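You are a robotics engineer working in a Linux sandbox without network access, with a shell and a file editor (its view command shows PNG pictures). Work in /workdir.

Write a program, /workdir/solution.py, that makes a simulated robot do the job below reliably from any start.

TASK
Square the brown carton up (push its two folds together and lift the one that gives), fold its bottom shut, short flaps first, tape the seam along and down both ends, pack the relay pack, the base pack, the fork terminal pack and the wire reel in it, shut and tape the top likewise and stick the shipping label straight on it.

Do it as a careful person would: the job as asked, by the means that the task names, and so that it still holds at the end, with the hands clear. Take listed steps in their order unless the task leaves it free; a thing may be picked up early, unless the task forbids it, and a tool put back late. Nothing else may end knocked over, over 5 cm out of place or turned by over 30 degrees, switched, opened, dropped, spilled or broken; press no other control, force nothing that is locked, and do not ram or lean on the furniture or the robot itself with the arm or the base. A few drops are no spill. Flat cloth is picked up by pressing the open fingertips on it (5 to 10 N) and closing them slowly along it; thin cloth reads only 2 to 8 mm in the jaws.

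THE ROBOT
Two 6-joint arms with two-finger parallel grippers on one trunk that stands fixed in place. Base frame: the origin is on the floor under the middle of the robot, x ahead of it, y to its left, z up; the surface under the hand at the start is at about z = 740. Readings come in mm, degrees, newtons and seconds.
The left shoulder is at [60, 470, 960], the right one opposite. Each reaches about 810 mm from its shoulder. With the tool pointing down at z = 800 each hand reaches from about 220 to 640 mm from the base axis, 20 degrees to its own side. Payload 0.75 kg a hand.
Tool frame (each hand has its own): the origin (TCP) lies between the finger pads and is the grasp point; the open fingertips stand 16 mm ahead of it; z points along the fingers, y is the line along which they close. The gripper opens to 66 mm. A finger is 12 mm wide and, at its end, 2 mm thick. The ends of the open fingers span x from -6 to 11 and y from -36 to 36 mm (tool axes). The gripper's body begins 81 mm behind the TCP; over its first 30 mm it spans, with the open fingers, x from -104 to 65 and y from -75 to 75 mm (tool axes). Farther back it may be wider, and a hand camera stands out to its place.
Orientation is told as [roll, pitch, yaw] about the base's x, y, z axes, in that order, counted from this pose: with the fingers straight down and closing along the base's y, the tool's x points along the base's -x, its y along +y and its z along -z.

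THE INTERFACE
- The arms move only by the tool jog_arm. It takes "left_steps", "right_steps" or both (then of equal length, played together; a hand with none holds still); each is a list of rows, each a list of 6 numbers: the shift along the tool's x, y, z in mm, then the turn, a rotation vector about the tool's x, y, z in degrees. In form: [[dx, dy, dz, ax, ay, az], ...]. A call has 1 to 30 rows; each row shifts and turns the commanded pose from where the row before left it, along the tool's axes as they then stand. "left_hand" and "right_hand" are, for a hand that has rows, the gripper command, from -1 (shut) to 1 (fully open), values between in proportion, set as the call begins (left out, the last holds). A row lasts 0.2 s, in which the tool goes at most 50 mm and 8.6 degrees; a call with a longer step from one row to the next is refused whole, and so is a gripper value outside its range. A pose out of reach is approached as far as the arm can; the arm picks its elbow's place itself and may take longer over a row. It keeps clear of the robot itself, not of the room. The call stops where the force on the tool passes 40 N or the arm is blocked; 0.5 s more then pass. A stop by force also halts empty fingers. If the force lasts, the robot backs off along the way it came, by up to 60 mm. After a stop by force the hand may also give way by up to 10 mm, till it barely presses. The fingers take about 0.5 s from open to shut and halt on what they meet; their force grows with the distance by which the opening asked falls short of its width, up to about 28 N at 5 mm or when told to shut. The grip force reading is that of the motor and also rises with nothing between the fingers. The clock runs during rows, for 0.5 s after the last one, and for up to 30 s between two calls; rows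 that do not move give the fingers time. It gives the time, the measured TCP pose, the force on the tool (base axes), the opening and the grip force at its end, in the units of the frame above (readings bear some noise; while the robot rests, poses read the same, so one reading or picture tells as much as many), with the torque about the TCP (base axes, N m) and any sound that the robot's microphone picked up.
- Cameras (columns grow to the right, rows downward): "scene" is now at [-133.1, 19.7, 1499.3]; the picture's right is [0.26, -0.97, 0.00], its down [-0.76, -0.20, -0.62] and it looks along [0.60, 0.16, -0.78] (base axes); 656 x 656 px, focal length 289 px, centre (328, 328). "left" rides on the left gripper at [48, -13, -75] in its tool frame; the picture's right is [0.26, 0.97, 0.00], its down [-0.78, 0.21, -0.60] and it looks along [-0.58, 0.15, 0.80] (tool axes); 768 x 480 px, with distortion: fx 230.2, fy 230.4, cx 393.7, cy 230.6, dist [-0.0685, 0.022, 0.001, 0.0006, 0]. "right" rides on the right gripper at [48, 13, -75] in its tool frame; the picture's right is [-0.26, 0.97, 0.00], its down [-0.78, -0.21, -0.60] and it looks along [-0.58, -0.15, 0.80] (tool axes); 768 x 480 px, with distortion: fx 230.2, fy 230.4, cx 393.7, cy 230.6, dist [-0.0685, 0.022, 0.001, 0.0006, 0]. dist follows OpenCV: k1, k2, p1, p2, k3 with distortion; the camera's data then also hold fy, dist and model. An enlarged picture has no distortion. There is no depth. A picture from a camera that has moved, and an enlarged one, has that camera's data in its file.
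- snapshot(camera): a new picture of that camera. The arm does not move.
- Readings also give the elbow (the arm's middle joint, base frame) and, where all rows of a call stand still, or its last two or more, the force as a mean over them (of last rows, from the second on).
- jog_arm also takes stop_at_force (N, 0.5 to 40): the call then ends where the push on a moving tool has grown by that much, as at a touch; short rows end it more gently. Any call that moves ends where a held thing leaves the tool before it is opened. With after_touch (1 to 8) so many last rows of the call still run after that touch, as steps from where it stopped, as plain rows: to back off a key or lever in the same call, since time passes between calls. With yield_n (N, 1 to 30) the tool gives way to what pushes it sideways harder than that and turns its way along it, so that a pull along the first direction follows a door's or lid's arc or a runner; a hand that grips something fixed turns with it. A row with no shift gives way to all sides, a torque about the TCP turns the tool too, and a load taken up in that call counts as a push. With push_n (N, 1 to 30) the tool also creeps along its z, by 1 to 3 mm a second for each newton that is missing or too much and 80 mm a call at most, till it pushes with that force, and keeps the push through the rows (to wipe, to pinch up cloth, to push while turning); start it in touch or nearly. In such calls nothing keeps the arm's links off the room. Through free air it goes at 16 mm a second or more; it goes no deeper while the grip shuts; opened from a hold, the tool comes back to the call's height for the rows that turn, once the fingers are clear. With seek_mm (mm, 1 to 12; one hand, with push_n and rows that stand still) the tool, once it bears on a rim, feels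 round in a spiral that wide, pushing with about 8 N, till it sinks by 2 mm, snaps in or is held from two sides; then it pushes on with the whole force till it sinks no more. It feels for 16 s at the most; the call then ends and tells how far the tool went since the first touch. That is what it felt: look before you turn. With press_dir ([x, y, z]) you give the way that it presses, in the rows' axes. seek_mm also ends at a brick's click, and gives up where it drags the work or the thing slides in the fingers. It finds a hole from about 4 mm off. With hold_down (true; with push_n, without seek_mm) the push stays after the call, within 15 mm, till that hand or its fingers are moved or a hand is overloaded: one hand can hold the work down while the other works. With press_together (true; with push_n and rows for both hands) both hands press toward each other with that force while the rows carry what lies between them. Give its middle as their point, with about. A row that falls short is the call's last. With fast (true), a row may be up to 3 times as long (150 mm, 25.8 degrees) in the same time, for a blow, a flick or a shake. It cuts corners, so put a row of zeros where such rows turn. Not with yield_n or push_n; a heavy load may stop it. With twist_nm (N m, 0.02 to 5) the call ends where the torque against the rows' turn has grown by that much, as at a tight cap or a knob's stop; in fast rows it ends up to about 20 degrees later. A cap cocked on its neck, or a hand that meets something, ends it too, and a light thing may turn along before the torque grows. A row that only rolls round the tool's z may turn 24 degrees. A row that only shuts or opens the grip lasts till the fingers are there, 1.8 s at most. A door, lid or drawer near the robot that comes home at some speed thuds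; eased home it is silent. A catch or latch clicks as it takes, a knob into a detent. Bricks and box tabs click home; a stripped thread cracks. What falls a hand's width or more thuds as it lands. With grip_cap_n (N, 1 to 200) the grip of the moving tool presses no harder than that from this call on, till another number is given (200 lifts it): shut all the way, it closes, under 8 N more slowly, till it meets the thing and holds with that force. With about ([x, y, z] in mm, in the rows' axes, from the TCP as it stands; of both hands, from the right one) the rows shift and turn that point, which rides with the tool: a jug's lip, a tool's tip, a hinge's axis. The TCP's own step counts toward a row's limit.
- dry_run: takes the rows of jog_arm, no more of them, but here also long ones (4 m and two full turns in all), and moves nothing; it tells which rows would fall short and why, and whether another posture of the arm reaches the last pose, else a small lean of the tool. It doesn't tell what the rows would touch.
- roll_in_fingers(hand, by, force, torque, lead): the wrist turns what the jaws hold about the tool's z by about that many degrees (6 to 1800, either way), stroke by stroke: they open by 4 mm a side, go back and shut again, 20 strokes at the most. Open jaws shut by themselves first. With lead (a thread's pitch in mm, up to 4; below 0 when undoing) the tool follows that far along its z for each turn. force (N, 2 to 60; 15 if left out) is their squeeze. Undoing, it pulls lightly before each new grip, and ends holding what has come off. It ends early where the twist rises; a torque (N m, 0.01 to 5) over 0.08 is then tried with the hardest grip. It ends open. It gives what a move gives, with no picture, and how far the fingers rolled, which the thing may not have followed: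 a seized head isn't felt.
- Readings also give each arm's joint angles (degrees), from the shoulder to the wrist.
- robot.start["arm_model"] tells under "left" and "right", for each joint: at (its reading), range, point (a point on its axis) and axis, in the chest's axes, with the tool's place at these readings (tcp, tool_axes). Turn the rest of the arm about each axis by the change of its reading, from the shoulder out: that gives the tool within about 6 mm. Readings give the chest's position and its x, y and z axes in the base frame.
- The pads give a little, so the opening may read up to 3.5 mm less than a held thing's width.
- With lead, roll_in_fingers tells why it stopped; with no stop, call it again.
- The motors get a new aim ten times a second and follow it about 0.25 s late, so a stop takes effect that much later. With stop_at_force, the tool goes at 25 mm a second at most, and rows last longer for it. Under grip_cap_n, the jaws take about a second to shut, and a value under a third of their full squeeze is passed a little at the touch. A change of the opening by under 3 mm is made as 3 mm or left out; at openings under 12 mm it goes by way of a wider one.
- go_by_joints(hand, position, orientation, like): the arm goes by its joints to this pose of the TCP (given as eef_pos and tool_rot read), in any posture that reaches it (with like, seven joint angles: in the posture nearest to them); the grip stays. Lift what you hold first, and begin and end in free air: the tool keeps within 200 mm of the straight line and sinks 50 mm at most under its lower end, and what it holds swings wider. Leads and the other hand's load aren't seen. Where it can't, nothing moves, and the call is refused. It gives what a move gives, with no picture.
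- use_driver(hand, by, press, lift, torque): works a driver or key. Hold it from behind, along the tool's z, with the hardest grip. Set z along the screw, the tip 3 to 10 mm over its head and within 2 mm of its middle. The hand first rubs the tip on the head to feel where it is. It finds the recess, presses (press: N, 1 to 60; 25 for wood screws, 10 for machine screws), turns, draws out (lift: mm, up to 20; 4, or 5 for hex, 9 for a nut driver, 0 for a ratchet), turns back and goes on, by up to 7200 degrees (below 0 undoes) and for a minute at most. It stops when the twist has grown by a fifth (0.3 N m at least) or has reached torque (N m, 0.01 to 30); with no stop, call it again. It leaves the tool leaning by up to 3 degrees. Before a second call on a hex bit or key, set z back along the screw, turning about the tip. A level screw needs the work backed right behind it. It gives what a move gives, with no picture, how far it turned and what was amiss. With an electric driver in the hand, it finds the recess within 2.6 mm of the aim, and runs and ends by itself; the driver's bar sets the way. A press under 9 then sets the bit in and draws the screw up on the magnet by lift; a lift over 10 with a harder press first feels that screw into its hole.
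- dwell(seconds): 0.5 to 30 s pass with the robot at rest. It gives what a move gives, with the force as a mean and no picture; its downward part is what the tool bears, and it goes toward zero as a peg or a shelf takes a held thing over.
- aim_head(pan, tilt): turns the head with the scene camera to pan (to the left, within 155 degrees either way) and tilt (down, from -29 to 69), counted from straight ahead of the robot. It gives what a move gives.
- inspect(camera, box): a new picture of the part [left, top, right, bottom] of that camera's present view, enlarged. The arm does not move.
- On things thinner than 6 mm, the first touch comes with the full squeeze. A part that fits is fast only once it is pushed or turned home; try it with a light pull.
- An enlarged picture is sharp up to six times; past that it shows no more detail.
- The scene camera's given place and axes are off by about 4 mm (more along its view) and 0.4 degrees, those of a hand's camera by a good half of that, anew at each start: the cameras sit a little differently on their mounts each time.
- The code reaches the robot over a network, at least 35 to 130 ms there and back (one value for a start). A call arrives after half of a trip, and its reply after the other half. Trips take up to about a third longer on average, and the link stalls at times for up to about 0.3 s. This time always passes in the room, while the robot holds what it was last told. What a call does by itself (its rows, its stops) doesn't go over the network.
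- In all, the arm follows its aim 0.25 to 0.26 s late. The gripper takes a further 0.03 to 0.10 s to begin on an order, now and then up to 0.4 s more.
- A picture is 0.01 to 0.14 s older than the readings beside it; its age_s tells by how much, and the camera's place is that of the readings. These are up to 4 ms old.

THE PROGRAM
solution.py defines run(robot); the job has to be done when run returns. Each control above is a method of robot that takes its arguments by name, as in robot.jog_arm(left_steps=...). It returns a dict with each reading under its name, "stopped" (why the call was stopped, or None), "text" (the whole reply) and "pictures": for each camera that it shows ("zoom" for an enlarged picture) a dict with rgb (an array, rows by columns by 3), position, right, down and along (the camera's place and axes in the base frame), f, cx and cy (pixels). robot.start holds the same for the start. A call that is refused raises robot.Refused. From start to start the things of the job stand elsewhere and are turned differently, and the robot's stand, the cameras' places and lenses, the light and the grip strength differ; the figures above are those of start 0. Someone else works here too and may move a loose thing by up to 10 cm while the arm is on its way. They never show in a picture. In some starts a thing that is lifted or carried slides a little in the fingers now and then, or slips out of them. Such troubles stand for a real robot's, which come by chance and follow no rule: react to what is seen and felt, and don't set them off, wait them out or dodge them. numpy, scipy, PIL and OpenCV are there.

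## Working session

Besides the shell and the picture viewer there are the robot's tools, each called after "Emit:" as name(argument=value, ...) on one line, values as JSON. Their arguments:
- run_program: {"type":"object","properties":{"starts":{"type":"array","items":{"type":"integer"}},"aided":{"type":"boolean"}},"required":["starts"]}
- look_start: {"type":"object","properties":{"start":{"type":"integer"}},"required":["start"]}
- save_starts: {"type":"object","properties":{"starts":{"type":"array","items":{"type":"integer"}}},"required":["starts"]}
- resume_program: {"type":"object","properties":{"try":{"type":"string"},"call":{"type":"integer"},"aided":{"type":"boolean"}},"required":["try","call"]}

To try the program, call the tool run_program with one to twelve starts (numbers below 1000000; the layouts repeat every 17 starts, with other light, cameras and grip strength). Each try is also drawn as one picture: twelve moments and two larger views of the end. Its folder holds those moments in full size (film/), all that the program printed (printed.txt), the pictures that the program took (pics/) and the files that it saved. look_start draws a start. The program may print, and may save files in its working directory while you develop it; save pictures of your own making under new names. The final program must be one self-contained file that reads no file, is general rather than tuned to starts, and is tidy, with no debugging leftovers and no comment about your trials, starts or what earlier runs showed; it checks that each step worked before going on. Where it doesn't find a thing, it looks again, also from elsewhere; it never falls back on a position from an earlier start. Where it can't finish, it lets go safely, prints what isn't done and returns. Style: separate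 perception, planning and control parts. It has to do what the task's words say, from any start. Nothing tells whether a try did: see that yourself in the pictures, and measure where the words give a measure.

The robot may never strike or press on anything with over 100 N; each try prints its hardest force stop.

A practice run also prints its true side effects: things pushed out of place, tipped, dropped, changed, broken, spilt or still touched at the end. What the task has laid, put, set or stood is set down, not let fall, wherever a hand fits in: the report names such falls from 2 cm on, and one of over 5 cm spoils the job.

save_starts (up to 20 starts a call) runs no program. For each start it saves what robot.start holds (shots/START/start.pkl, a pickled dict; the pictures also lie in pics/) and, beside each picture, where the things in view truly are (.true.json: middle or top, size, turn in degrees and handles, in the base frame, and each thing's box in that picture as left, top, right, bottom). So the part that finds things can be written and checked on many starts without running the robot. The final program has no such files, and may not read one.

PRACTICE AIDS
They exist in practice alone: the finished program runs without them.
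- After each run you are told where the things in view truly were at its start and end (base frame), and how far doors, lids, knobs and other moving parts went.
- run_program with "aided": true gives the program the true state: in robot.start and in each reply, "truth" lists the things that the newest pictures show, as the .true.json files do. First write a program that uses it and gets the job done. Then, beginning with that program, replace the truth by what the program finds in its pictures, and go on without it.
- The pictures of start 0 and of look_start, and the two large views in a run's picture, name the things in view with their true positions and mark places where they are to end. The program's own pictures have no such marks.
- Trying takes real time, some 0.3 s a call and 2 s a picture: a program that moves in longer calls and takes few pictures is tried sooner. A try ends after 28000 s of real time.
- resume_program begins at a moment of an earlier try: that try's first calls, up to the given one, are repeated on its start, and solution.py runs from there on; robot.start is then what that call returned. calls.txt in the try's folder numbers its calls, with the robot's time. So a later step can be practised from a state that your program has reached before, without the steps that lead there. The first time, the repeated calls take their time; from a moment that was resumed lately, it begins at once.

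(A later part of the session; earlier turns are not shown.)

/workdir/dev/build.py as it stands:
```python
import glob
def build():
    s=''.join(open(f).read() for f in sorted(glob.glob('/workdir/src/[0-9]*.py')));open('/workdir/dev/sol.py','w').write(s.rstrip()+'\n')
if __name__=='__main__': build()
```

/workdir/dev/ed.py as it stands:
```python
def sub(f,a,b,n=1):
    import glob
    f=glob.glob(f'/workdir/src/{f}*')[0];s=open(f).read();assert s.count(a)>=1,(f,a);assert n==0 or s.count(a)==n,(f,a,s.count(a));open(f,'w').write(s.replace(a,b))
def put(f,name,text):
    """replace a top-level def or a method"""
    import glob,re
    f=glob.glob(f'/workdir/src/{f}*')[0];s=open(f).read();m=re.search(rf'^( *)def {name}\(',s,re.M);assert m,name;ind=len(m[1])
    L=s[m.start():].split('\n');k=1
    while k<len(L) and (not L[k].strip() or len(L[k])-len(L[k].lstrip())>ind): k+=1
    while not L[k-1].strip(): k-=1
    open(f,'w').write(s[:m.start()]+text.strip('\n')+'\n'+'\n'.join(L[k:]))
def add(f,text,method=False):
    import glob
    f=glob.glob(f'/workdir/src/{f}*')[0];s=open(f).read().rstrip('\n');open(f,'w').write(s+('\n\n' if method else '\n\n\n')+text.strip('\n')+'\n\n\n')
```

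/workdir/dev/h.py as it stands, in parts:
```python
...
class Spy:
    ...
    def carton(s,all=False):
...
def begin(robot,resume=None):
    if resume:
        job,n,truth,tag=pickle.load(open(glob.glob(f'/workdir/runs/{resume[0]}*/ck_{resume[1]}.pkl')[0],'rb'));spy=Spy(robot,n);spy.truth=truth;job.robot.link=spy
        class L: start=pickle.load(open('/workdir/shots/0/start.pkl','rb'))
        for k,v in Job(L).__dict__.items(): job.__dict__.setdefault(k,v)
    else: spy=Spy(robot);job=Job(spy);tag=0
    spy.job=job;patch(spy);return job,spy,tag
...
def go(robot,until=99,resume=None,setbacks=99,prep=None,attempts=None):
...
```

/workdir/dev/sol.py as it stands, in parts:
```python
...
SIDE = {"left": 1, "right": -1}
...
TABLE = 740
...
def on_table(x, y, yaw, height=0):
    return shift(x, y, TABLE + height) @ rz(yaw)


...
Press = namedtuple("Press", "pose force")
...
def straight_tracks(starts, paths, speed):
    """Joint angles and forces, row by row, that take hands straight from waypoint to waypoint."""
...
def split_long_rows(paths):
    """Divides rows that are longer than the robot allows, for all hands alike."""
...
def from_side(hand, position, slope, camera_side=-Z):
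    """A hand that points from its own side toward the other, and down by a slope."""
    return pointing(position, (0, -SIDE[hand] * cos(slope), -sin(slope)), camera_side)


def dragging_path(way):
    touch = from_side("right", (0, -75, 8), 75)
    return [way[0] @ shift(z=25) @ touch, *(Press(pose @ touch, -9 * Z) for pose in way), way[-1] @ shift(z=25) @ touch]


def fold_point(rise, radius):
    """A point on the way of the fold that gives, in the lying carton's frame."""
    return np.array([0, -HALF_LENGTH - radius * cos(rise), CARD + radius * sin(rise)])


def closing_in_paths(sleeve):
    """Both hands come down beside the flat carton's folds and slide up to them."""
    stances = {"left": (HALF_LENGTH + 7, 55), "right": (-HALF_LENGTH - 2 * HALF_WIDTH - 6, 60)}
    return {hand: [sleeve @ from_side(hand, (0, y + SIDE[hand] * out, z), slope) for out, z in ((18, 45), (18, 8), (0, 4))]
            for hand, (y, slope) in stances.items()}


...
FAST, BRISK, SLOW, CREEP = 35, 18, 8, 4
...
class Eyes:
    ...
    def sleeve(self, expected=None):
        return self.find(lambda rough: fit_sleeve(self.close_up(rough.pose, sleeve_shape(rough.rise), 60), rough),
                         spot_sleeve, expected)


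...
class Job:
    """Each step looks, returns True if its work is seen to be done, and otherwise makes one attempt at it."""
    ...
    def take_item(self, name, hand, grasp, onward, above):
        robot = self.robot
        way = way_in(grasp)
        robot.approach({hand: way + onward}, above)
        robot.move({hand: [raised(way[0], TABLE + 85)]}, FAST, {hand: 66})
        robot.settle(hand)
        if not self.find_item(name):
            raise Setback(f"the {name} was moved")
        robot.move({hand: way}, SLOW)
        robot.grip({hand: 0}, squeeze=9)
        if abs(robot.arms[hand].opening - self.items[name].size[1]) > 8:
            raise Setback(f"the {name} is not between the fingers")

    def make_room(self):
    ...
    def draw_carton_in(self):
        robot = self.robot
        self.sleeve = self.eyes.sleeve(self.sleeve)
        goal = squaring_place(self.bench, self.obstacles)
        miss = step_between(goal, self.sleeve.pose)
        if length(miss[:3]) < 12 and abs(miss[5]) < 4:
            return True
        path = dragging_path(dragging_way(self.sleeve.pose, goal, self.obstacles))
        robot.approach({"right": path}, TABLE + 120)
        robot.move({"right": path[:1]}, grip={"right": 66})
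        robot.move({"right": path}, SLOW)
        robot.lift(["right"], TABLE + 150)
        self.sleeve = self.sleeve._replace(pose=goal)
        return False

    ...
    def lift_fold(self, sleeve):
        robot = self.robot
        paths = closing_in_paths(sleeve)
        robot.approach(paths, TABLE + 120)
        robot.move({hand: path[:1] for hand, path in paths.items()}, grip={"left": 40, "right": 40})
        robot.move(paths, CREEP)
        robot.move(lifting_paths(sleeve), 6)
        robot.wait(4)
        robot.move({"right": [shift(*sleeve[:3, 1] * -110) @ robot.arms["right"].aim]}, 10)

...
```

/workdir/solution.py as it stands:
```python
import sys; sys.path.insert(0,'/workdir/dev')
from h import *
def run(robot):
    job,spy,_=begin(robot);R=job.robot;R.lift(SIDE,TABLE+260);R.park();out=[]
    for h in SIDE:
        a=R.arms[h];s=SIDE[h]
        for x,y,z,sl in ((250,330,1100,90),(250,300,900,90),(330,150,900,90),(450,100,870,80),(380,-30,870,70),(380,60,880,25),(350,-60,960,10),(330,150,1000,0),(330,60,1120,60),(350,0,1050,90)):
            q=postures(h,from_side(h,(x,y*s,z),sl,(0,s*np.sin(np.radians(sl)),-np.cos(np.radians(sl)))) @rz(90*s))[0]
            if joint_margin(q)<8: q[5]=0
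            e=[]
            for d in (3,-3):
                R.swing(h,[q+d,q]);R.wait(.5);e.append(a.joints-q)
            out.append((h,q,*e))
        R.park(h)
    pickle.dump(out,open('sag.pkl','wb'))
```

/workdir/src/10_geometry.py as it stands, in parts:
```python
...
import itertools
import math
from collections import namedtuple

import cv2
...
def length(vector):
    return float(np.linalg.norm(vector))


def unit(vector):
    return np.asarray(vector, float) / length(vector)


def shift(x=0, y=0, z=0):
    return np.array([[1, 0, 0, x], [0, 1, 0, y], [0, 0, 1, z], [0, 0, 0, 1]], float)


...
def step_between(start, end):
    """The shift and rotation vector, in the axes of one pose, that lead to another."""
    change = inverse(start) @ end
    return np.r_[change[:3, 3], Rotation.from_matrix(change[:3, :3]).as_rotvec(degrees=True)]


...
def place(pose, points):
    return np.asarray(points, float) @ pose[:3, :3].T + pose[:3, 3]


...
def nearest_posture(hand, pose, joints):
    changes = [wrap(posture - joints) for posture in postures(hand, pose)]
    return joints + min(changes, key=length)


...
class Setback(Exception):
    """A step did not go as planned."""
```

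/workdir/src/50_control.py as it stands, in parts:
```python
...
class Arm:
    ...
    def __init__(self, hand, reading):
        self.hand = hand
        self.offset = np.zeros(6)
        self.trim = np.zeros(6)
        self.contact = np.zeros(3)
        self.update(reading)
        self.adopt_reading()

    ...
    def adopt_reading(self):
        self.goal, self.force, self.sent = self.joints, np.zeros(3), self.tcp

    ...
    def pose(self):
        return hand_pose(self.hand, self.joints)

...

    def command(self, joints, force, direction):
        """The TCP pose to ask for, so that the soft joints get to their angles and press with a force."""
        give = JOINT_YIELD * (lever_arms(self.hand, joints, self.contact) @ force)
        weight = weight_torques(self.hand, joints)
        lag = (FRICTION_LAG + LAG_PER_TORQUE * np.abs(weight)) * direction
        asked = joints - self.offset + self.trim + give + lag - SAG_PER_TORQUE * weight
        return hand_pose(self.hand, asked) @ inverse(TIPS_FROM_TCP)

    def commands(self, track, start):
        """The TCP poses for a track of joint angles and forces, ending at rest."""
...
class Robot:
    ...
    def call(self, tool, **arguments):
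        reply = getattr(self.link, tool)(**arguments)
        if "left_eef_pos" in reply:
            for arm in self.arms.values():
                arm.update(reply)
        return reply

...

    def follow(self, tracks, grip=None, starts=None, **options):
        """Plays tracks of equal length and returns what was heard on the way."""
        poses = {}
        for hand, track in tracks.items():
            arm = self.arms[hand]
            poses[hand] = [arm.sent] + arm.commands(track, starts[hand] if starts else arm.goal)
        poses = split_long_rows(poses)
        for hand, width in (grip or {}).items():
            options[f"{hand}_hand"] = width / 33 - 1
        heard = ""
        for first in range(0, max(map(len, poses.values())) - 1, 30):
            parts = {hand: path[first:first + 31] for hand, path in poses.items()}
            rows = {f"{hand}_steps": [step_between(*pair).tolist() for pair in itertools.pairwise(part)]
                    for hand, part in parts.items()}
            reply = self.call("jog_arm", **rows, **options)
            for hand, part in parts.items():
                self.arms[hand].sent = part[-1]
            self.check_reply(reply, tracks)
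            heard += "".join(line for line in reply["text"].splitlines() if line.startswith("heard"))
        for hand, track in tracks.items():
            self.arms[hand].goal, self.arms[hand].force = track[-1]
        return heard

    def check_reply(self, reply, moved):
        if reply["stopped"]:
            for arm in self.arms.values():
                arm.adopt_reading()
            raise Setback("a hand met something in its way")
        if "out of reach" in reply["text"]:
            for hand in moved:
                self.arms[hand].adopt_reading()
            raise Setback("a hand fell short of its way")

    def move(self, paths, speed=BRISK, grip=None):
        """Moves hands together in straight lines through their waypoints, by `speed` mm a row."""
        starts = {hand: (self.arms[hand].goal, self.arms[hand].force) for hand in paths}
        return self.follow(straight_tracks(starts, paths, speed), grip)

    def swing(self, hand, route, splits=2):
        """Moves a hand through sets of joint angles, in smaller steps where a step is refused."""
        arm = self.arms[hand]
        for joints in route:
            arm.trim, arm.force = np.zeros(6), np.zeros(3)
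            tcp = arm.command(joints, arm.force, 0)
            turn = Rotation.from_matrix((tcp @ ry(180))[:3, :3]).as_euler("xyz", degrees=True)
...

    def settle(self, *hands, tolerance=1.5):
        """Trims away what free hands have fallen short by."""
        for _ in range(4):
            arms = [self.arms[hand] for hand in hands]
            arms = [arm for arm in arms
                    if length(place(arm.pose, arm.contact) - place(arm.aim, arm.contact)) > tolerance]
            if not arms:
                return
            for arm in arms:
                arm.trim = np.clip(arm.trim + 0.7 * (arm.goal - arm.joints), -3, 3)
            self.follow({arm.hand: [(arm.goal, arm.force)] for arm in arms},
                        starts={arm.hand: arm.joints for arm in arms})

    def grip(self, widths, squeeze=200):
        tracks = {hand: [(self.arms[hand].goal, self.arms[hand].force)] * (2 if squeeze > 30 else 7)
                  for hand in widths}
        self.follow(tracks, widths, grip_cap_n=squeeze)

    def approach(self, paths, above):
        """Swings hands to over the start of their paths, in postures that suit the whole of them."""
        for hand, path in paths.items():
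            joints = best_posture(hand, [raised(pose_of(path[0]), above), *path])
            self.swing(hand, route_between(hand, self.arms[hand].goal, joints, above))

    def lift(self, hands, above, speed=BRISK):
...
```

```bash
cd /workdir; cat runs/008_*/solution.py | tail -22; grep -v '^ *!' runs/008_*/printed.txt | cut -c1-130 | head -16; for r in 012 018; do tail -22 runs/${r}_*/solution.py | head -18; done
```

```text
from lib import *
def run(robot):
    b=resumed(robot,'006',8)
    try:
        C=CF(b)
        RL=axes((0,-.7,-.7),x=(0,0,-1))
        RR=axes((0,.5,-.86),x=(0,0,-1))
        b.move(right=C@tip((0,-225,3),RR),v=4,tag='in');C=CF(b)
        rr=lambda a:150-30*max(0,1-a/70)
        b.move(right=[C@tip((0,-110-rr(a)*cs(a)[0],3+rr(a)*cs(a)[1]),RR) for a in range(5,76,10)],v=6,tag='up');b.carton()
        b.move(right=C@tip((0,-300,120),RR),v=10);b.pic('scene');b.carton();C=CF(b)
        def V(a,r): return C@tip((0,-110-r*cs(a)[0],3+r*cs(a)[1]),axes((0,cs(15+a*.4)[0],-cs(15+a*.4)[1]),x=(-1,0,0)))
        for top in (120,135,150,165):
            a0=180-b.truth['brown carton back wall']['now'];C=CF(b)
            b.move(right=[V(a0,190),V(a0,148)],grip={'right':26},v=12)
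            b.move(right=[V(a,143) for a in np.linspace(a0,max(a0,75),5)],v=10,tag='75');b.carton()
            if top==120: b.move(left=T((0,120,150))@b.cmd['left'])
            for t in (100,top):
                b.move(right=[V(a,143) for a in np.linspace(max(a0,75) if t==100 else 100,t,5)],v=10,tag='over');b.carton()
            b.zoom(A(400,0,800),600,f'b{top}')
            b.move(right=[V(a,160) for a in np.linspace(top,50,8)]+[V(50,220)],v=15,tag='back');b.carton()
    finally: b.save()
#9 in t26 r p[ 422.7 -284.1  757.6] e[ 16.9 -40.4   0.8] re[-0.6 -0.9 -4.1] F[-10.1 -29.5  14.1] o39.8  
#11 up t34 r p[ 417.6 -173.1  904.7] e[ 1.5 -7.   3. ] re[ 0.5 -0.1 -0.5] F[-8.6 -7.4  0.9] o40.0  
   carton C[431.0, -18.0, 742.0] y-97.0 t0 fbf=0 ftf=0 kbf=-0 ktf=-0 kw=104 lbf=-0 ltf=-0 lw=76
   carton C[432.0, -17.0, 742.0] y-97.0 t0 fbf=0 ftf=0 kw=156 lbf=-0 ltf=-0 lw=24 rbf=-0
#15 75 t46 r p[ 416.9 -186.2  887.1] e[  4.  -11.6  -5.3] re[ 0.3  0.6 -1.3] F[-2.6 -8.2 -1.3] o31.5  
   carton C[434.0, -19.0, 744.0] y-96.0 t1 fbf=0 ftf=0 kbf=0 ktf=0 kw=116 lbf=-0 ltf=-0 lw=64 rbf=-0
STOP stopped in row 4 (right hand): the held thing left the tool; the commanded pose is now the measured one
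#17 over t51 r p[ 423.2 -125.1  894.3] e[  2.5 -14.   -2.6] re[-0.3  0.  -0.6] F[-10.  -15.7   4.6] o29.0  
   carton C[437.0, 60.0, 753.0] y-95.0 t6 fbf=0 ftf=-0 kbf=0 ktf=0 kw=132 lbf=-0 ltf=3 lw=48 rbf=-0
#18 over t53 r p[437.3 -76.  902.2] e[ 10.7 -13.2  21.1] re[ 1.5 -1.3 -1.4] F[-13.5 -19.7  21.9] o35.2  
   carton C[443.0, 56.0, 742.0] y-93.0 t0 ftf=1 kbf=0 ktf=0 kw=102 lbf=-0 ltf=5 lw=78 rbf=-0
STOP stopped in row 9 (right hand): the held thing left the tool; the commanded pose is now the measured one
#21 back t56 r p[ 413.1 -136.4  903.7] e[0. 0. 0.] re[0. 0. 0.] F[1.  0.7 0.1] o26.7 stopped in row 9 (right hand): the held thing
   carton C[434.0, 62.0, 756.0] y-96.0 t7 fbf=0 ftf=1 ktf=0 kw=136 lbf=-0 ltf=2 lw=44 rbf=-0 rw=44
#23 75 t61 r p[417.8 -89.6 888.2] e[-0.9 -3.5 -4.2] re[-0.4  0.1 -0.2] F[-4.6 -3.2 -0.9] o26.5  
   carton C[433.0, 62.0, 742.0] y-97.0 t0 fbf=0 ftf=1 kbf=0 ktf=0 kw=153 lbf=-0 ltf=1 lw=27 rw=27
import sys; sys.path.insert(0,'/workdir/dev')
from lib import *
def run(robot):
    b=Bot(robot)
    try:
        b.move(right=T((350,-520,1050),DOWN));b.pic('right')
        for u,z,tilt in ((-46,0,0),(-46,-9,0),(-44,-6,20),(-46,-8,35),(-48,-8,48)):
            t=b.truth['red tape gun'];G=T(t['centre'],rz(t['yaw']))
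            H=T((u,-17,z),ry(-tilt)@DOWN)
            print('GRIP',u,z,tilt,ik('right',G@H)[0])
            b.move(right=[G@T((0,0,70))@H,G@H],grip={'right':55},v=15)
            b.move(grip={'right':0},wait=3,tag='shut')
            def rep():
                t=b.truth['red tape gun'];E=b.at('right')@inv(H);d=A(*t['handles'][0])-t['centre']
                print('   gun pitch %.1f hand pitch %.1f tilt %d'%(math.degrees(math.asin(d[2]/95)),-math.degrees(math.asin(E[2,0])),t['tilt']),b.r['right_moment'],b.r['right_grasp_force'])
            rep()
            b.move(right=G@T((0,0,120))@H,v=10);rep()
            b.move(right=[G@T((0,0,170))@H,G@T((0,0,120))@H]*3,v=49.9);rep()
    try:
        C=CF(b)
        RL=axes((0,-.5,-.86),x=(0,0,-1))
        def RR(t): return axes((0,cs(t)[0],-cs(t)[1]),x=(-1,0,0))
        def V(a,r,t): return C@tip((0,-110-r*cs(a)[0],3+r*cs(a)[1]),RR(t))
        b.move(left=C@tip((0,118,120),RL),right=C@tip((0,-275,120),RR(45)),grip={'left':50,'right':18},tag='pre')
        b.move(left=C@tip((0,118,0),RL),right=C@tip((0,-275,7),RR(45)),v=12,tag='down')
        b.zoom(A(400,-250,780),480,'a0')
        b.move(right=C@tip((0,-222,8),RR(45)),v=5,tag='in');b.carton();C=CF(b)
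        b.zoom(A(400,-250,780),480,'a1')
        rr=lambda a:150-20-15*max(0,1-a/50)
        b.move(right=[V(a,rr(a),45) for a in range(5,31,5)],v=6,tag='up');b.carton()
        b.zoom(A(400,-250,780),480,'a2')
        b.move(right=[V(a,rr(a),45) for a in range(35,71,5)],v=6,tag='up');b.carton()
        b.zoom(A(400,-250,780),480,'a3')
        b.move(left=[C@tip((0,135,40),RL),C@tip((0,240,200),RL)],v=15);b.carton()
        for top in (90,110,135):
            b.move(right=[V(a,rr(a),45+(a-70)*.35) for a in range(top-20,top+1,5)],v=6,tag='over');b.carton()
```

```bash
cd /workdir/dev; python3 - <<'E'
from ed import *
sub('44','((18, 45), (18, 8), (0, 4))','((20, 35), (12, 11), (1, 6.5))')
sub('60','''        robot.move(paths, CREEP)
''','''        robot.settle(*SIDE)
        robot.move(paths, CREEP)
''')
put('50','follow','''    def follow(self, tracks, grip=None, starts=None, **options):
        """Plays tracks of equal length and returns what was heard on the way."""
        poses = {hand: self.arms[hand].commands(track, starts[hand] if starts else self.arms[hand].goal)
                 for hand, track in tracks.items()}
        for hand, width in (grip or {}).items():
            options[f"{hand}_hand"] = width / 33 - 1
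            self.arms[hand].is_holding &= width == 0
        heard = ""
        while any(poses.values()):
            poses = split_long_rows({hand: [self.arms[hand].sent, *path] for hand, path in poses.items()})
            rows = {f"{hand}_steps": [step_between(*pair).tolist() for pair in itertools.pairwise(path[:31])]
                    for hand, path in poses.items()}
            reply = self.call("jog_arm", **rows, **options)
            for hand, path in poses.items():
                self.arms[hand].sent = path[:31][-1]
            played = self.check_reply(reply, tracks)
            poses = {hand: path[played + 1:] for hand, path in poses.items()}
            heard += "".join(line for line in reply["text"].splitlines() if line.startswith("heard"))
        for hand, track in tracks.items():
            self.arms[hand].goal, self.arms[hand].force = track[-1]
        return heard
''')
put('50','check_reply','''    def check_reply(self, reply, moved):
        """How many rows were played. Card that slides out of open fingers stops a call too, but does no harm."""
        if reply["stopped"]:
            slid_out = re.search(r"row (\\d+).*held thing left", reply["stopped"])
            if slid_out and not any(self.arms[hand].is_holding for hand in moved):
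                for arm in self.arms.values():
                    arm.sent = arm.tcp
                return int(slid_out[1]) - 1
            for arm in self.arms.values():
                arm.adopt_reading()
            raise Setback("something slipped from the fingers" if slid_out else "a hand met something in its way")
        if "out of reach" in reply["text"]:
            for hand in moved:
                self.arms[hand].adopt_reading()
            raise Setback("a hand fell short of its way")
        return 30
''')
sub('50','''        self.contact = np.zeros(3)
''','''        self.contact = np.zeros(3)
        self.is_holding = False
''')
put('50','grip','''    def grip(self, widths, squeeze=200):
        tracks = {hand: [(self.arms[hand].goal, self.arms[hand].force)] * (2 if squeeze > 30 else 7)
                  for hand in widths}
        self.follow(tracks, widths, grip_cap_n=squeeze)

    def take(self, hand, what, width, squeeze=200, tolerance=8):
        self.grip({hand: 0}, squeeze)
        if abs(self.arms[hand].opening - width) > tolerance:
            raise Setback(f"the {what} is not between the fingers")
        self.arms[hand].is_holding = True
''')
sub('60','''        robot.grip({hand: 0}, squeeze=9)
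        if abs(robot.arms[hand].opening - self.items[name].size[1]) > 8:
            raise Setback(f"the {name} is not between the fingers")
''','''        robot.take(hand, name, self.items[name].size[1], squeeze=9)
''')
s=open('h.py').read()
s=s.replace("        for k,v in Job(L).__dict__.items(): job.__dict__.setdefault(k,v)\n","""        J=Job(L)
        for a,b in ((job,J),(job.robot,J.robot),(job.eyes,J.eyes),*((job.robot.arms[h],J.robot.arms[h]) for h in SIDE)):
            for k,v in b.__dict__.items(): a.__dict__.setdefault(k,v)
""")
open('h.py','w').write(s)
E
cd ..; python3 dev/build.py; cat > solution.py <<'E'
import sys; sys.path.insert(0,'/workdir/dev'); import h
def run(robot): h.go(robot, until=3, setbacks=0, resume=('063',140))
E
```

```text
(no output)
```

Emit:
resume_program(try="063_start10", call=140, aided=true)

```text
start 10: the program ran to its end; ended at 294 s after 30 calls; force stops 0; side effects: none; picture: runs/066_start10/film.png
truly, at the start (base frame, mm): brown carton middle [475.0, -16.0, 742.0], turned -96.0 degrees; relay pack middle [403.0, 147.0, 759.0], turned -83.0 degrees; brown carton inside top [430.0, -11.0, 818.0], turned -96.0 degrees; base pack middle [348.0, 294.0, 757.0], turned -166.0 degrees; fork terminal pack middle [436.0, 254.0, 755.0], turned -13.0 degrees; wire reel middle [490.0, 353.0, 758.0], turned 61.0 degrees; shipping label middle [575.0, 216.0, 815.0], turned -96.0 degrees; brown carton front bottom flap middle [386.0, -6.0, 742.0], turned to 0.0 degrees (shut 90.0, open 0.0); brown carton left bottom flap middle [394.0, 28.0, 748.0], turned to 0.0 degrees (shut 90.0, open 0.0); brown carton back bottom flap middle [371.0, -156.0, 751.0], turned to 0.0 degrees (shut 90.0, open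 0.0); brown carton left wall middle [479.0, 19.0, 748.0], turned to 2.0 degrees (shut 90.0, open 0.0); brown carton back wall middle [459.0, -165.0, 751.0], turned to 178.0 degrees (shut 90.0, open 0.0); label feeder middle [601.0, 214.0, 777.0], turned -96.0 degrees; brown carton left top flap middle [563.0, 10.0, 748.0], turned to 0.0 degrees (shut 90.0, open 0.0); brown carton front top flap middle [563.0, -25.0, 742.0], turned to 0.0 degrees (shut 90.0, open 0.0); brown carton back top flap middle [547.0, -174.0, 751.0], turned to 0.0 degrees (shut 90.0, open 0.0)
truly, at the end (base frame, mm): brown carton middle [376.0, -8.0, 742.0], turned -95.0 degrees; relay pack middle [403.0, 382.0, 759.0], turned -90.0 degrees; brown carton inside top [331.0, -4.0, 818.0], turned -95.0 degrees; base pack middle [321.0, 319.0, 757.0], turned -90.0 degrees; fork terminal pack middle [313.0, 413.0, 755.0], turned -90.0 degrees; wire reel middle [490.0, 353.0, 758.0], turned 61.0 degrees; shipping label middle [575.0, 216.0, 815.0], turned -96.0 degrees; brown carton back wall middle [363.0, -158.0, 751.0], turned to 178.0 degrees (shut 90.0, open 0.0); brown carton back bottom flap middle [274.0, -150.0, 751.0], turned to 0.0 degrees (shut 90.0, open 0.0); brown carton back top flap middle [451.0, -165.0, 751.0], turned to 0.0 degrees (shut 90.0, open 0.0); brown carton left wall middle [379.0, 27.0, 748.0], turned to 2.0 degrees (shut 90.0, open 0.0); brown carton front bottom flap middle [287.0, -1.0, 742.0], turned to 0.1 degrees (shut 90.0, open 0.0); brown carton front top flap middle [464.0, -16.0, 742.0], turned to 0.0 degrees (shut 90.0, open 0.0); brown carton left bottom flap middle [294.0, 34.0, 748.0], turned to 0.0 degrees (shut 90.0, open 0.0); brown carton left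 top flap middle [463.0, 19.0, 748.0], turned to 0.0 degrees (shut 90.0, open 0.0); red tape gun middle [472.0, -420.0, 769.0], turned 3.0 degrees
truly, parts that move: brown carton front bottom flap turns from 90 (shut) to 0 (open) degrees: 0 at the start, 0 to 0.1 on the way, 0.1 at the end; brown carton left bottom flap turns from 90 (shut) to 0 (open) degrees: 0 at the start, 0 to 0 on the way, 0 at the end; brown carton back bottom flap turns from 90 (shut) to 0 (open) degrees: 0 at the start, 0 to 0 on the way, 0 at the end; brown carton left wall turns from 90 (shut) to 0 (open) degrees: 2 at the start, 2 to 2 on the way, 2 at the end; brown carton back wall turns from 90 (shut) to 0 (open) degrees: 178 at the start, 178 to 178 on the way, 178 at the end; brown carton left top flap turns from 90 (shut) to 0 (open) degrees: 0 at the start, 0 to 0 on the way, 0 at the end; brown carton front top flap turns from 90 (shut) to 0 (open) degrees: 0 at the start, 0 to 0 on the way, 0 at the end; brown carton back top flap turns from 90 (shut) to 0 (open) degrees: 0 at the start, 0 to 0 on the way, 0 at the end
GAVE UP drawing the carton to the middle it did not come out right
2:140,145,150,155,160,165, end 170 38s
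```

```bash
cd /workdir; cut -c1-200 $(ls -d runs/* | tail -1)/log.txt
```

```text
== checkpoint 140 2
141 t0 insp draw_carton_in:1315  
   fit lying carton [471.2 -19.3  -6.5   1.8] 0.94 1.00
143 t237 jog_ draw_carton_in:1322  r[462 -94  34] o66 C[475 -16 742] y-96 t0 kw=2 lw=2
144 t242 jog_ draw_carton_in:1323  r[358 -87  32] o66 C[397 -18 742] y-102 t0 kw=2 lw=2
145 t245 jog_ draw_carton_in:1324  r[361 -84 152] o66 C[397 -18 742] y-102 t0 kw=2 lw=2
== checkpoint 145 2
146 t245 insp draw_carton_in:1315  
   fit lying carton [393.5 -20.5 -12.3   1.8] 0.71 0.93
148 t249 jog_ draw_carton_in:1322  r[377 -92  34] o66 C[397 -18 742] y-102 t0 kw=2 lw=2
149 t252 jog_ draw_carton_in:1323  r[361 -83  34] o66 C[390 -16 742] y-101 t0 kw=2 lw=2
150 t255 jog_ draw_carton_in:1324  r[359 -85 152] o66 C[390 -16 742] y-101 t0 kw=2 lw=2
== checkpoint 150 2
151 t255 insp draw_carton_in:1315  
   fit lying carton [386.9 -18.6 -11.7   1.7] 0.70 0.90
153 t258 jog_ draw_carton_in:1322  r[371 -90  34] o66 C[390 -16 742] y-101 t0 kw=2 lw=2
154 t262 jog_ draw_carton_in:1323  r[361 -84  33] o66 C[387 -13 742] y-100 t0 kw=2 lw=2
155 t265 jog_ draw_carton_in:1324  r[360 -87 151] o66 C[387 -13 742] y-100 t0 kw=2 lw=2
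== checkpoint 155 2
156 t265 insp draw_carton_in:1315  
   fit lying carton [383.3 -16.1 -10.2   1.7] 0.70 0.93
158 t268 jog_ draw_carton_in:1322  r[369 -90  34] o66 C[387 -13 742] y-100 t0 kw=2 lw=2
159 t272 jog_ draw_carton_in:1323  r[361 -85  33] o66 C[381 -12 742] y-98 t0 kw=2 lw=2
160 t275 jog_ draw_carton_in:1324  r[363 -85 151] o66 C[381 -12 742] y-98 t0 kw=2 lw=2
== checkpoint 160 2
161 t275 insp draw_carton_in:1315  
   fit lying carton [377.9 -15.   -8.6   1.7] 0.69 0.91
163 t278 jog_ draw_carton_in:1322  r[365 -89  34] o66 C[381 -12 742] y-98 t0 kw=2 lw=2
164 t281 jog_ draw_carton_in:1323  r[360 -83  32] o66 C[378 -10 742] y-97 t0 kw=2 lw=2
165 t284 jog_ draw_carton_in:1324  r[360 -86 151] o66 C[378 -10 742] y-97 t0 kw=2 lw=2
== checkpoint 165 2
166 t284 insp draw_carton_in:1315  
   fit lying carton [374.4 -13.2  -6.8   1.6] 0.68 0.90
168 t288 jog_ draw_carton_in:1322  r[364 -87  33] o66 C[378 -10 742] y-97 t0 kw=2 lw=2
169 t291 jog_ draw_carton_in:1323  r[361 -85  33] o66 C[376  -8 742] y-95 t0 kw=2 lw=2
170 t294 jog_ draw_carton_in:1324  r[361 -86 152] o66 C[376  -8 742] y-95 t0 kw=2 lw=2
```

```bash
cd /workdir/dev; python3 - <<'E'
from ed import *
put('50','settle','''    def settle(self, *hands, tolerance=1.5):
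        """Trims away what hands have fallen short by, but not along the way in which they press."""
        for _ in range(4):
            arms = [arm for arm in map(self.arms.get, hands) if arm.shortfall() > tolerance]
            if not arms:
                return
            for arm in arms:
                wanted = nearest_posture(arm.hand, arm.free_aim(), arm.goal)
                arm.trim = np.clip(arm.trim + 0.7 * (wanted - arm.joints), -4, 4)
            self.follow({arm.hand: [(arm.goal, arm.force)] for arm in arms},
                        starts={arm.hand: arm.joints for arm in arms})
''')
sub('50','''    def command(self''','''    def free_aim(self):
        """The aim, moved along the force to where the hand was held up."""
        way = self.force / max(length(self.force), 1e-9)
        return shift(*way * (way @ (place(self.pose, self.contact) - place(self.aim, self.contact)))) @ self.aim

    def shortfall(self):
        return length(place(self.pose, self.contact) - place(self.free_aim(), self.contact))

    def command(self''')
sub('50','''        return self.follow(straight_tracks(starts, paths, speed), grip)
''','''        return self.follow(straight_tracks(starts, paths, speed), grip)

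    def leave(self, paths, speed=BRISK, grip=None):
        """Moves hands off what they pressed on, dropping the trim that the load called for."""
        for hand in paths:
            self.arms[hand].trim = np.zeros(6)
        self.move(paths, speed, grip)
''')
sub('10','import math\n','import math\nimport re\n')
E
cd ..; python3 dev/build.py; cat > solution.py <<'E'
import sys; sys.path.insert(0,'/workdir/dev')
from h import *
def run(robot):
    job,spy,_=begin(robot,('063',140));R=job.robot;a=R.arms['right']
    for goal,F,mu,y in (((400,-150,15),10,.4,-75),((380,-10,0),10,.4,-75),((460,-200,25),16,.4,-75),((380,-10,0),16,.4,-75),((460,-200,25),6,.4,-75),((380,-10,0),6,.4,-75),((460,-200,25),10,.4,-110),((380,-10,0),10,.4,-110)):
        job.sleeve=s=job.eyes.sleeve(job.sleeve);G=on_table(*goal);t=from_side('right',(0,y,11),75);d=unit((G@t-s.pose@t)[:3,3])
        path=[s.pose@shift(z=25)@t,Press(s.pose@t,-F*Z),Press(s.pose@t,F*(mu*d-Z)),Press(G@t,F*(mu*d-Z))]
        R.approach({'right':path},TABLE+100);R.move({'right':path},SLOW);e=step_between(a.aim,a.pose);c=spy.carton();R.settle('right',tolerance=4)
        R.leave({'right':[G@shift(z=100)@t]});print(goal,F,e,c[:24],spy.carton()[:24]);job.sleeve=s._replace(pose=G)
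E
```

```text
(no output)
```

Emit:
resume_program(try="063_start10", call=140, aided=true)

```text
start 10: the program ran to its end; ended at 353 s after 50 calls; force stops 0; side effects: none; picture: runs/067_start10/film.png
truly, at the start (base frame, mm): brown carton middle [475.0, -16.0, 742.0], turned -96.0 degrees; relay pack middle [403.0, 147.0, 759.0], turned -83.0 degrees; brown carton inside top [430.0, -11.0, 818.0], turned -96.0 degrees; base pack middle [348.0, 294.0, 757.0], turned -166.0 degrees; fork terminal pack middle [436.0, 254.0, 755.0], turned -13.0 degrees; wire reel middle [490.0, 353.0, 758.0], turned 61.0 degrees; shipping label middle [575.0, 216.0, 815.0], turned -96.0 degrees; brown carton front bottom flap middle [386.0, -6.0, 742.0], turned to 0.0 degrees (shut 90.0, open 0.0); brown carton left bottom flap middle [394.0, 28.0, 748.0], turned to 0.0 degrees (shut 90.0, open 0.0); brown carton back bottom flap middle [371.0, -156.0, 751.0], turned to 0.0 degrees (shut 90.0, open 0.0); brown carton left wall middle [479.0, 19.0, 748.0], turned to 2.0 degrees (shut 90.0, open 0.0); brown carton back wall middle [459.0, -165.0, 751.0], turned to 178.0 degrees (shut 90.0, open 0.0); label feeder middle [601.0, 214.0, 777.0], turned -96.0 degrees; brown carton left top flap middle [563.0, 10.0, 748.0], turned to 0.0 degrees (shut 90.0, open 0.0); brown carton front top flap middle [563.0, -25.0, 742.0], turned to 0.0 degrees (shut 90.0, open 0.0); brown carton back top flap middle [547.0, -174.0, 751.0], turned to 0.0 degrees (shut 90.0, open 0.0)
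truly, at the end (base frame, mm): brown carton middle [394.0, -9.0, 742.0], turned -93.0 degrees; relay pack middle [403.0, 382.0, 759.0], turned -90.0 degrees; brown carton inside top [349.0, -7.0, 818.0], turned -93.0 degrees; base pack middle [321.0, 319.0, 757.0], turned -90.0 degrees; fork terminal pack middle [313.0, 413.0, 755.0], turned -90.0 degrees; wire reel middle [490.0, 353.0, 758.0], turned 61.0 degrees; shipping label middle [575.0, 216.0, 815.0], turned -96.0 degrees; brown carton back wall middle [387.0, -159.0, 751.0], turned to 178.0 degrees (shut 90.0, open 0.0); brown carton back bottom flap middle [298.0, -155.0, 751.0], turned to 0.0 degrees (shut 90.0, open 0.0); brown carton back top flap middle [476.0, -163.0, 751.0], turned to 0.0 degrees (shut 90.0, open 0.0); brown carton front bottom flap middle [305.0, -5.0, 742.0], turned to 0.2 degrees (shut 90.0, open 0.0); brown carton left wall middle [395.0, 26.0, 748.0], turned to 2.0 degrees (shut 90.0, open 0.0); brown carton front top flap middle [482.0, -13.0, 742.0], turned to 0.0 degrees (shut 90.0, open 0.0); brown carton left bottom flap middle [310.0, 30.0, 748.0], turned to 0.0 degrees (shut 90.0, open 0.0); brown carton left top flap middle [480.0, 22.0, 748.0], turned to 0.1 degrees (shut 90.0, open 0.0); label feeder middle [601.0, 214.0, 777.0], turned -96.0 degrees
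truly, parts that move: brown carton front bottom flap turns from 90 (shut) to 0 (open) degrees: 0 at the start, 0 to 0.2 on the way, 0.2 at the end; brown carton left bottom flap turns from 90 (shut) to 0 (open) degrees: 0 at the start, 0 to 0 on the way, 0 at the end; brown carton back bottom flap turns from 90 (shut) to 0 (open) degrees: 0 at the start, 0 to 0 on the way, 0 at the end; brown carton left wall turns from 90 (shut) to 0 (open) degrees: 2 at the start, 2 to 2 on the way, 2 at the end; brown carton back wall turns from 90 (shut) to 0 (open) degrees: 178 at the start, 178 to 178 on the way, 178 at the end; brown carton left top flap turns from 90 (shut) to 0 (open) degrees: 0 at the start, 0 to 0.1 on the way, 0.1 at the end; brown carton front top flap turns from 90 (shut) to 0 (open) degrees: 0 at the start, 0 to 0.1 on the way, 0 at the end; brown carton back top flap turns from 90 (shut) to 0 (open) degrees: 0 at the start, 0 to 0 on the way, 0 at the end
(400, -150, 15) 10 [-1.3 -0.5 -4.5 -0.   0.4 -1. ] C[ 406 -132  742] y-75 t C[ 405 -133  742] y-74 t
(380, -10, 0) 10 [-0.3 -6.4 -6.1  0.5 -0.4  0.2] C[389  -4 742] y-87 t0 k C[380  -1 742] y-87 t0 k
(460, -200, 25) 16 [ 9.2 -3.9 -6.7  0.9  2.  -0.3] C[ 483 -197  742] y-71 t C[ 480 -201  742] y-71 t
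(380, -10, 0) 16 [-1.8 -1.2 -5.4 -0.1 -0.  -0.4] C[393  -7 742] y-89 t0 k C[380   0 742] y-90 t0 k
(460, -200, 25) 6 [-2.2 -1.  -3.6  0.2  0.6 -0.3] C[ 461 -190  742] y-63 t C[ 461 -194  742] y-63 t
(380, -10, 0) 6 [-0.7 -4.8 -6.3  0.5 -0.2  0.4] C[390  -6 742] y-87 t0 k C[386  -6 742] y-88 t0 k
(460, -200, 25) 10 [-4.2 -3.5 -2.3  0.3  0.8 -0.8] C[ 469 -176  746] y-69 t C[ 473 -186  742] y-71 t
(380, -10, 0) 10 [-3.5  2.5 -4.9 -0.2 -0.2 -0.6] C[395 -10 743] y-92 t1 k C[394  -9 742] y-93 t0 k
```

```bash
cd /workdir/dev; python3 - <<'E'
from ed import *
put('44','dragging_path','''def dragging_path(way):
    """The open right fingertips press on the flat carton's middle and pull against the table's friction."""
    touch = from_side("right", (0, -75, 9), 75)
    path = [way[0] @ shift(z=25) @ touch, Press(way[0] @ touch, -7 * Z)]
    for start, end in itertools.pairwise(pose @ touch for pose in way):
        travel = (end - start)[:3, 3]
        path += [Press(pose, 3.5 * travel / (length(travel) + 2) - 7 * Z) for pose in (start, end)]
    return path + [way[-1] @ shift(z=25) @ touch]
''')
sub('60','length(miss[:3]) < 12 and abs(miss[5]) < 4','length(miss[:3]) < 12 and abs(miss[5]) < 5')
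E
cd ..; python3 dev/build.py; cat > solution.py <<'E'
import sys; sys.path.insert(0,'/workdir/dev'); import h
def run(robot): h.go(robot, until=3, setbacks=0, resume=('063',140))
E
cat > dev/l.sh <<'E'
#!/bin/bash
# l.sh [run] [from-call] [to-call]
d=$(ls -d /workdir/runs/${1#-}* | tail -1); awk -v a=${2:-0} -v b=${3:-99999} '{if($1+0>0)n=$1+0} n>=a && n<=b' $d/log.txt | grep -v '^== ' | grep -v ' insp ' | cut -c1-190
E
chmod +x dev/l.sh
```

```text
(no output)
```

Emit:
resume_program(try="063_start10", call=140, aided=true)

```text
start 10: the program ran to its end; ended at 304 s after 32 calls; force stops 0; side effects: spares carton left is still touched; picture: runs/068_start10/film.png
truly, at the start (base frame, mm): brown carton middle [475.0, -16.0, 742.0], turned -96.0 degrees; relay pack middle [403.0, 147.0, 759.0], turned -83.0 degrees; brown carton inside top [430.0, -11.0, 818.0], turned -96.0 degrees; base pack middle [348.0, 294.0, 757.0], turned -166.0 degrees; fork terminal pack middle [436.0, 254.0, 755.0], turned -13.0 degrees; wire reel middle [490.0, 353.0, 758.0], turned 61.0 degrees; shipping label middle [575.0, 216.0, 815.0], turned -96.0 degrees; brown carton front bottom flap middle [386.0, -6.0, 742.0], turned to 0.0 degrees (shut 90.0, open 0.0); brown carton left bottom flap middle [394.0, 28.0, 748.0], turned to 0.0 degrees (shut 90.0, open 0.0); brown carton back bottom flap middle [371.0, -156.0, 751.0], turned to 0.0 degrees (shut 90.0, open 0.0); brown carton left wall middle [479.0, 19.0, 748.0], turned to 2.0 degrees (shut 90.0, open 0.0); brown carton back wall middle [459.0, -165.0, 751.0], turned to 178.0 degrees (shut 90.0, open 0.0); label feeder middle [601.0, 214.0, 777.0], turned -96.0 degrees; brown carton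 left top flap middle [563.0, 10.0, 748.0], turned to 0.0 degrees (shut 90.0, open 0.0); brown carton front top flap middle [563.0, -25.0, 742.0], turned to 0.0 degrees (shut 90.0, open 0.0); brown carton back top flap middle [547.0, -174.0, 751.0], turned to 0.0 degrees (shut 90.0, open 0.0)
truly, at the end (base frame, mm): brown carton middle [379.0, 2.0, 742.0], turned -94.0 degrees; relay pack middle [403.0, 382.0, 759.0], turned -90.0 degrees; brown carton inside top [335.0, 5.0, 818.0], turned -94.0 degrees; base pack middle [321.0, 319.0, 757.0], turned -90.0 degrees; fork terminal pack middle [313.0, 413.0, 755.0], turned -90.0 degrees; wire reel middle [490.0, 353.0, 758.0], turned 61.0 degrees; shipping label middle [575.0, 216.0, 815.0], turned -96.0 degrees; brown carton left wall middle [382.0, 41.0, 769.0], turned to 17.9 degrees (shut 90.0, open 0.0); brown carton left bottom flap middle [297.0, 47.0, 769.0], turned to -0.0 degrees (shut 90.0, open 0.0); brown carton left top flap middle [467.0, 36.0, 769.0], turned to -0.0 degrees (shut 90.0, open 0.0); brown carton front bottom flap middle [291.0, 8.0, 742.0], turned to 0.0 degrees (shut 90.0, open 0.0); brown carton front top flap middle [468.0, -4.0, 742.0], turned to 0.0 degrees (shut 90.0, open 0.0); brown carton right wall middle [367.0, -179.0, 765.0], turned to 17.9 degrees (shut 90.0, open 0.0); brown carton back wall middle [370.0, -140.0, 792.0], turned to 162.1 degrees (shut 90.0, open 0.0); brown carton right bottom flap middle [282.0, -173.0, 765.0], turned to -0.1 degrees (shut 90.0, open 0.0); brown carton right top flap middle [452.0, -185.0, 765.0], turned to -0.1 degrees (shut 90.0, open 0.0)
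truly, parts that move: brown carton front bottom flap turns from 90 (shut) to 0 (open) degrees: 0 at the start, 0 to 0 on the way, 0 at the end; brown carton left bottom flap turns from 90 (shut) to 0 (open) degrees: 0 at the start, 0 to 0 on the way, -0 at the end; brown carton back bottom flap turns from 90 (shut) to 0 (open) degrees: 0 at the start, 0 to 0 on the way, 0 at the end; brown carton left wall turns from 90 (shut) to 0 (open) degrees: 2 at the start, 2 to 56.4 on the way, 17.9 at the end; brown carton back wall turns from 90 (shut) to 0 (open) degrees: 178 at the start, 123.6 to 178 on the way, 162.1 at the end; brown carton left top flap turns from 90 (shut) to 0 (open) degrees: 0 at the start, 0 to 0 on the way, -0 at the end; brown carton front top flap turns from 90 (shut) to 0 (open) degrees: 0 at the start, 0 to 0 on the way, 0 at the end; brown carton back top flap turns from 90 (shut) to 0 (open) degrees: 0 at the start, 0 to 0 on the way, 0 at the end
setback 172 the fold did not come up square_up:1356
GAVE UP squaring the carton up 
2:140,145,150,155,160, 3:161, end 172 50s
```

```bash
cd /workdir; dev/l.sh -
```

```text
   fit lying carton [471.2 -19.3  -6.5   1.8] 0.94 1.00
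143 t237 jog_ draw_carton_in:1341  r[461 -94  34] o66 C[475 -16 742] y-96 t0 kw=2 lw=2
144 t243 jog_ draw_carton_in:1342  r[358 -86  34] o66 C[390 -13 742] y-102 t0 kw=2 lw=2
145 t246 jog_ draw_carton_in:1343  r[360 -85 152] o66 C[390 -13 742] y-102 t0 kw=2 lw=2
   fit lying carton [386.9 -16.1 -11.9   1.8] 0.70 0.92
148 t249 jog_ draw_carton_in:1341  r[370 -90  34] o66 C[390 -13 742] y-102 t0 kw=2 lw=2
149 t253 jog_ draw_carton_in:1342  r[359 -84  34] o66 C[378  -9 742] y-99 t0 kw=2 lw=2
150 t256 jog_ draw_carton_in:1343  r[358 -85 152] o66 C[378  -9 742] y-99 t0 kw=2 lw=2
   fit lying carton [374.5 -12.2  -9.1   1.6] 0.67 0.91
153 t260 jog_ draw_carton_in:1341  r[364 -86  34] o66 C[378  -9 742] y-99 t0 kw=2 lw=2
154 t263 jog_ draw_carton_in:1342  r[361 -85  34] o66 C[371  -5 742] y-95 t0 kw=2 lw=2
155 t266 jog_ draw_carton_in:1343  r[361 -85 152] o66 C[371  -5 742] y-95 t0 kw=2 lw=2
   fit lying carton [367.6  -8.   -5.4   1.8] 0.70 0.90
158 t269 jog_ draw_carton_in:1341  r[361 -83  35] o66 C[371  -5 742] y-95 t0 kw=2 lw=2
159 t273 jog_ draw_carton_in:1342  r[361 -86  34] o66 C[370  -6 742] y-94 t0 kw=2 lw=2
160 t276 jog_ draw_carton_in:1343  r[361 -86 151] o66 C[370  -6 742] y-94 t0 kw=2 lw=2
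   fit lying carton [366.7  -9.   -4.7   1.9] 0.70 0.91
   fit lying carton [366.8  -8.9  -4.7   1.9] 0.71 0.92
165 t282 jog_ lift_fold:1370  l[379 129  35] o40 r[ 342 -293   35] o40 C[370  -6 742] y-94 t0 kw=2 lw=2
166 t284 jog_ lift_fold:1371  l[378 128  34] o40 r[ 342 -294   35] o40 C[370  -6 742] y-94 t0 kw=2 lw=2
167 t287 jog_ lift_fold:1372  l[377 110   5] o40 r[ 345 -276    6] o40 C[370  -6 742] y-94 t0 kw=2 lw=2
168 t294 jog_ lift_fold:1373  l[379 112   8] o40 r[ 360 -240  115] o40 C[379  11 774] y-95 t17 kw=2 lw=2
169 t296 jog_ lift_fold:1373  l[386 117   9] o40 r[ 355 -185  140] o40 C[386   7 747] y-94 t3 kw=55 lw=55
170 t301 dwel lift_fold:1374  C[385   6 746] y-94 t2 kw=56 lw=56
171 t304 jog_ lift_fold:1375  r[ 345 -292  142] o40 C[379   2 742] y-94 t0 kw=18 lw=18
   fit lying carton [375.2  -0.4  -4.3  18.2] 0.73 0.94
SETBACK the fold did not come up
```

```bash
cd /workdir; grep -v '^ *!' runs/008_*/printed.txt | sed 's/ [a-z][bt]f=[-0-9]*//g; s/ re\[[^]]*\]//' | cut -c1-110 | tail -n +17; echo; grep -v '^ *!' runs/018_*/printed.txt | sed 's/ [a-z][bt]f=[-0-9]*//g; s/ re\[[^]]*\]//' | cut -c1-110 | tail -16; grep -l "back wall\|V(a" runs/0[0-5]*/solution.py
```

```text
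#24 over t63 r p[426.6 -25.6 897. ] e[ 1.2 -3.1  0.1] F[-9.  -8.3  0.6] o26.5  
   carton C[433.0, 62.0, 742.0] y-97.0 t0 kw=153 lw=27 rw=27
#25 over t66 r p[436.7  54.6 858.2] e[ 3.  -2.2 -0.9] F[-12.2 -17.4  -0.4] o26.5  
   carton C[433.0, 62.0, 742.0] y-97.0 t0 kw=153 lw=27
#27 back t73 r p[ 409.  -188.1  917.6] e[ 1.4  3.6 -3.1] F[ 8.4  3.4 -4.9] o26.5  
   carton C[433.0, 62.0, 742.0] y-97.0 t0 kw=153 lw=27
#29 75 t80 r p[ 425.8 -115.6  885.4] e[ 11.9 -20.   -7. ] F[ -6.4 -16.3   0. ] o28.8  
   carton C[437.0, 61.0, 745.0] y-96.0 t1 kw=120 lw=60
STOP stopped in row 9 (right hand): the held thing left the tool; the commanded pose is now the measured one
#30 over t83 r p[428.6 -41.6 898.6] e[0. 0. 0.] F[-1.8 -3.2 -0.9] o25.8 stopped in row 9 (right hand): the hel
   carton C[430.0, 10.0, 742.0] y-97.0 t0 kw=66 lw=114
STOP stopped in row 14 (right hand): the force on the tool passed its limit at 43 N (the readings are from aft
#31 over t86 r p[461.2  14.4 883.8] e[0. 0. 0.] F[11.3 10.1  4.1] o26.0 stopped in row 14 (right hand): the fo
   carton C[459.0, 28.0, 757.0] y-94.0 t8 kw=45 lw=135
#34 back t88 r p[474.8  33.  884.8] e[ 73.9 234.  -35.9] F[ 3.4 -5.6  8.6] o26.2  
   carton C[468.0, 41.0, 756.0] y-93.0 t7 kw=45 lw=135 rw=135
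#36 75 t91 r p[472.1  30.  884.5] e[ 5.4 13.9 25.4] F[ -3.8 -13.8   8.2] o26.2  
   carton C[468.0, 41.0, 756.0] y-93.0 t7 kw=45 lw=135 rw=135
#37 over t94 r p[431.9 -24.7 902.8] e[-30.6  38.8   5.9] F[ 9.7  9.6 -2.6] o25.8  
   carton C[440.0, 36.0, 742.0] y-99.0 t0 kw=71 lw=109 rw=109
#38 over t97 r p[470.1  29.5 886.5] e[  1.3 -26.8  90.7] F[ -3.1 -13.7  19.2] o28.3  
   carton C[463.0, 28.0, 752.0] y-93.0 t5 kw=45 lw=135 rw=135
#41 back t99 r p[469.7  28.8 884.5] e[ 16.1 262.3 -36.2] F[ 1.5 -7.5  8.4] o27.4  
   carton C[464.0, 29.0, 752.0] y-93.0 t5 kw=45 lw=135 rw=135

#4 in t9 r p[ 423.6 -447.6  791.8] e[0. 0. 0.] F[-2.   2.  -0.2] o18.4
   carton C[400.0, -175.0, 742.0] y-90.0 t0 kw=178 lw=2
#6 up t12 r p[ 424.8 -442.5  791.3] e[0. 0. 0.] F[ 1.   0.1 -0.9] o18.4
   carton C[400.0, -175.0, 742.0] y-90.0 t0 kw=178 lw=2
#8 up t18 r p[ 400.2 -348.3  872.2] e[ 0.7 -7.5 -4.3] F[ 6.4 -0.9 -4.7] o18.4
   carton C[400.0, -175.0, 742.0] y-90.0 t0 kw=178 lw=2
   carton C[400.0, -175.0, 742.0] y-90.0 t0 kw=178 lw=2
#11 over t24 r p[ 396.6 -303.4  877.5] e[-2.9 -8.5 -8.1] F[-0.1 -1.2 -6.3] o18.4
   carton C[400.0, -175.0, 742.0] y-90.0 t0 kw=178 lw=2
#12 over t27 r p[ 398.6 -256.7  876.2] e[-0.9 -7.9 -2.7] F[-6.2 -3.8  1.1] o18.4
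   carton C[400.0, -175.0, 742.0] y-90.0 t0 kw=178 lw=2
#13 over t29 r p[ 400.5 -208.5  847.6] e[ 1.  -9.4 -2.1] F[-6.7 -4.8  1.7] o18.4
   carton C[400.0, -175.0, 742.0] y-90.0 t0 kw=178 lw=2
#16 back t37 r p[ 395.6 -408.   938.2] e[-3.9 -1.7 -6.6] F[ 0.4  1.4 -5.2] o18.4
   carton C[400.0, -175.0, 742.0] y-90.0 t0 kw=178 lw=2
   carton C[400.0, -175.0, 742.0] y-90.0 t0 kw=178 lw=2
runs/008_start10/solution.py
runs/018_start15/solution.py
```

```bash
cd /workdir; for d in runs/0[0-5]*; do v=$(grep -oh ' [lr]w=[0-9]*' $d/printed.txt 2>/dev/null | cut -d= -f2 | uniq | tr '\n' ' '); [ -n "$v" ] && echo ${d#runs/} $v; done | cut -c1-120
```

```text
004_start15 2 46 62 80 93
005_start15 36
006_start10 2
008_start10 76 24 64 48 78 44 27 60 114 135 109 135
009_start10 80
018_start15 2
019_start10 80 81 80 96 86 80
020_start10 80 48 52 53 69 76
021_start10 80 85 90 84
022_start10 80 90 89 65 70 68 63 86
023_start10 89 88 89 88
024_start10 88 87 88
025_start10 87 90 88
027_start10 87
028_start10 87 88 87 90 89 88
029_start10 88 87 88 87 89 87 90 89
030_start10 87 88 91 92 88 87
031_start10 88 89 88 90 88
032_start10 88 89 87
033_start10 88 89
034_start10 89
052_start10 89
053_start10 89
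054_start10 89
```

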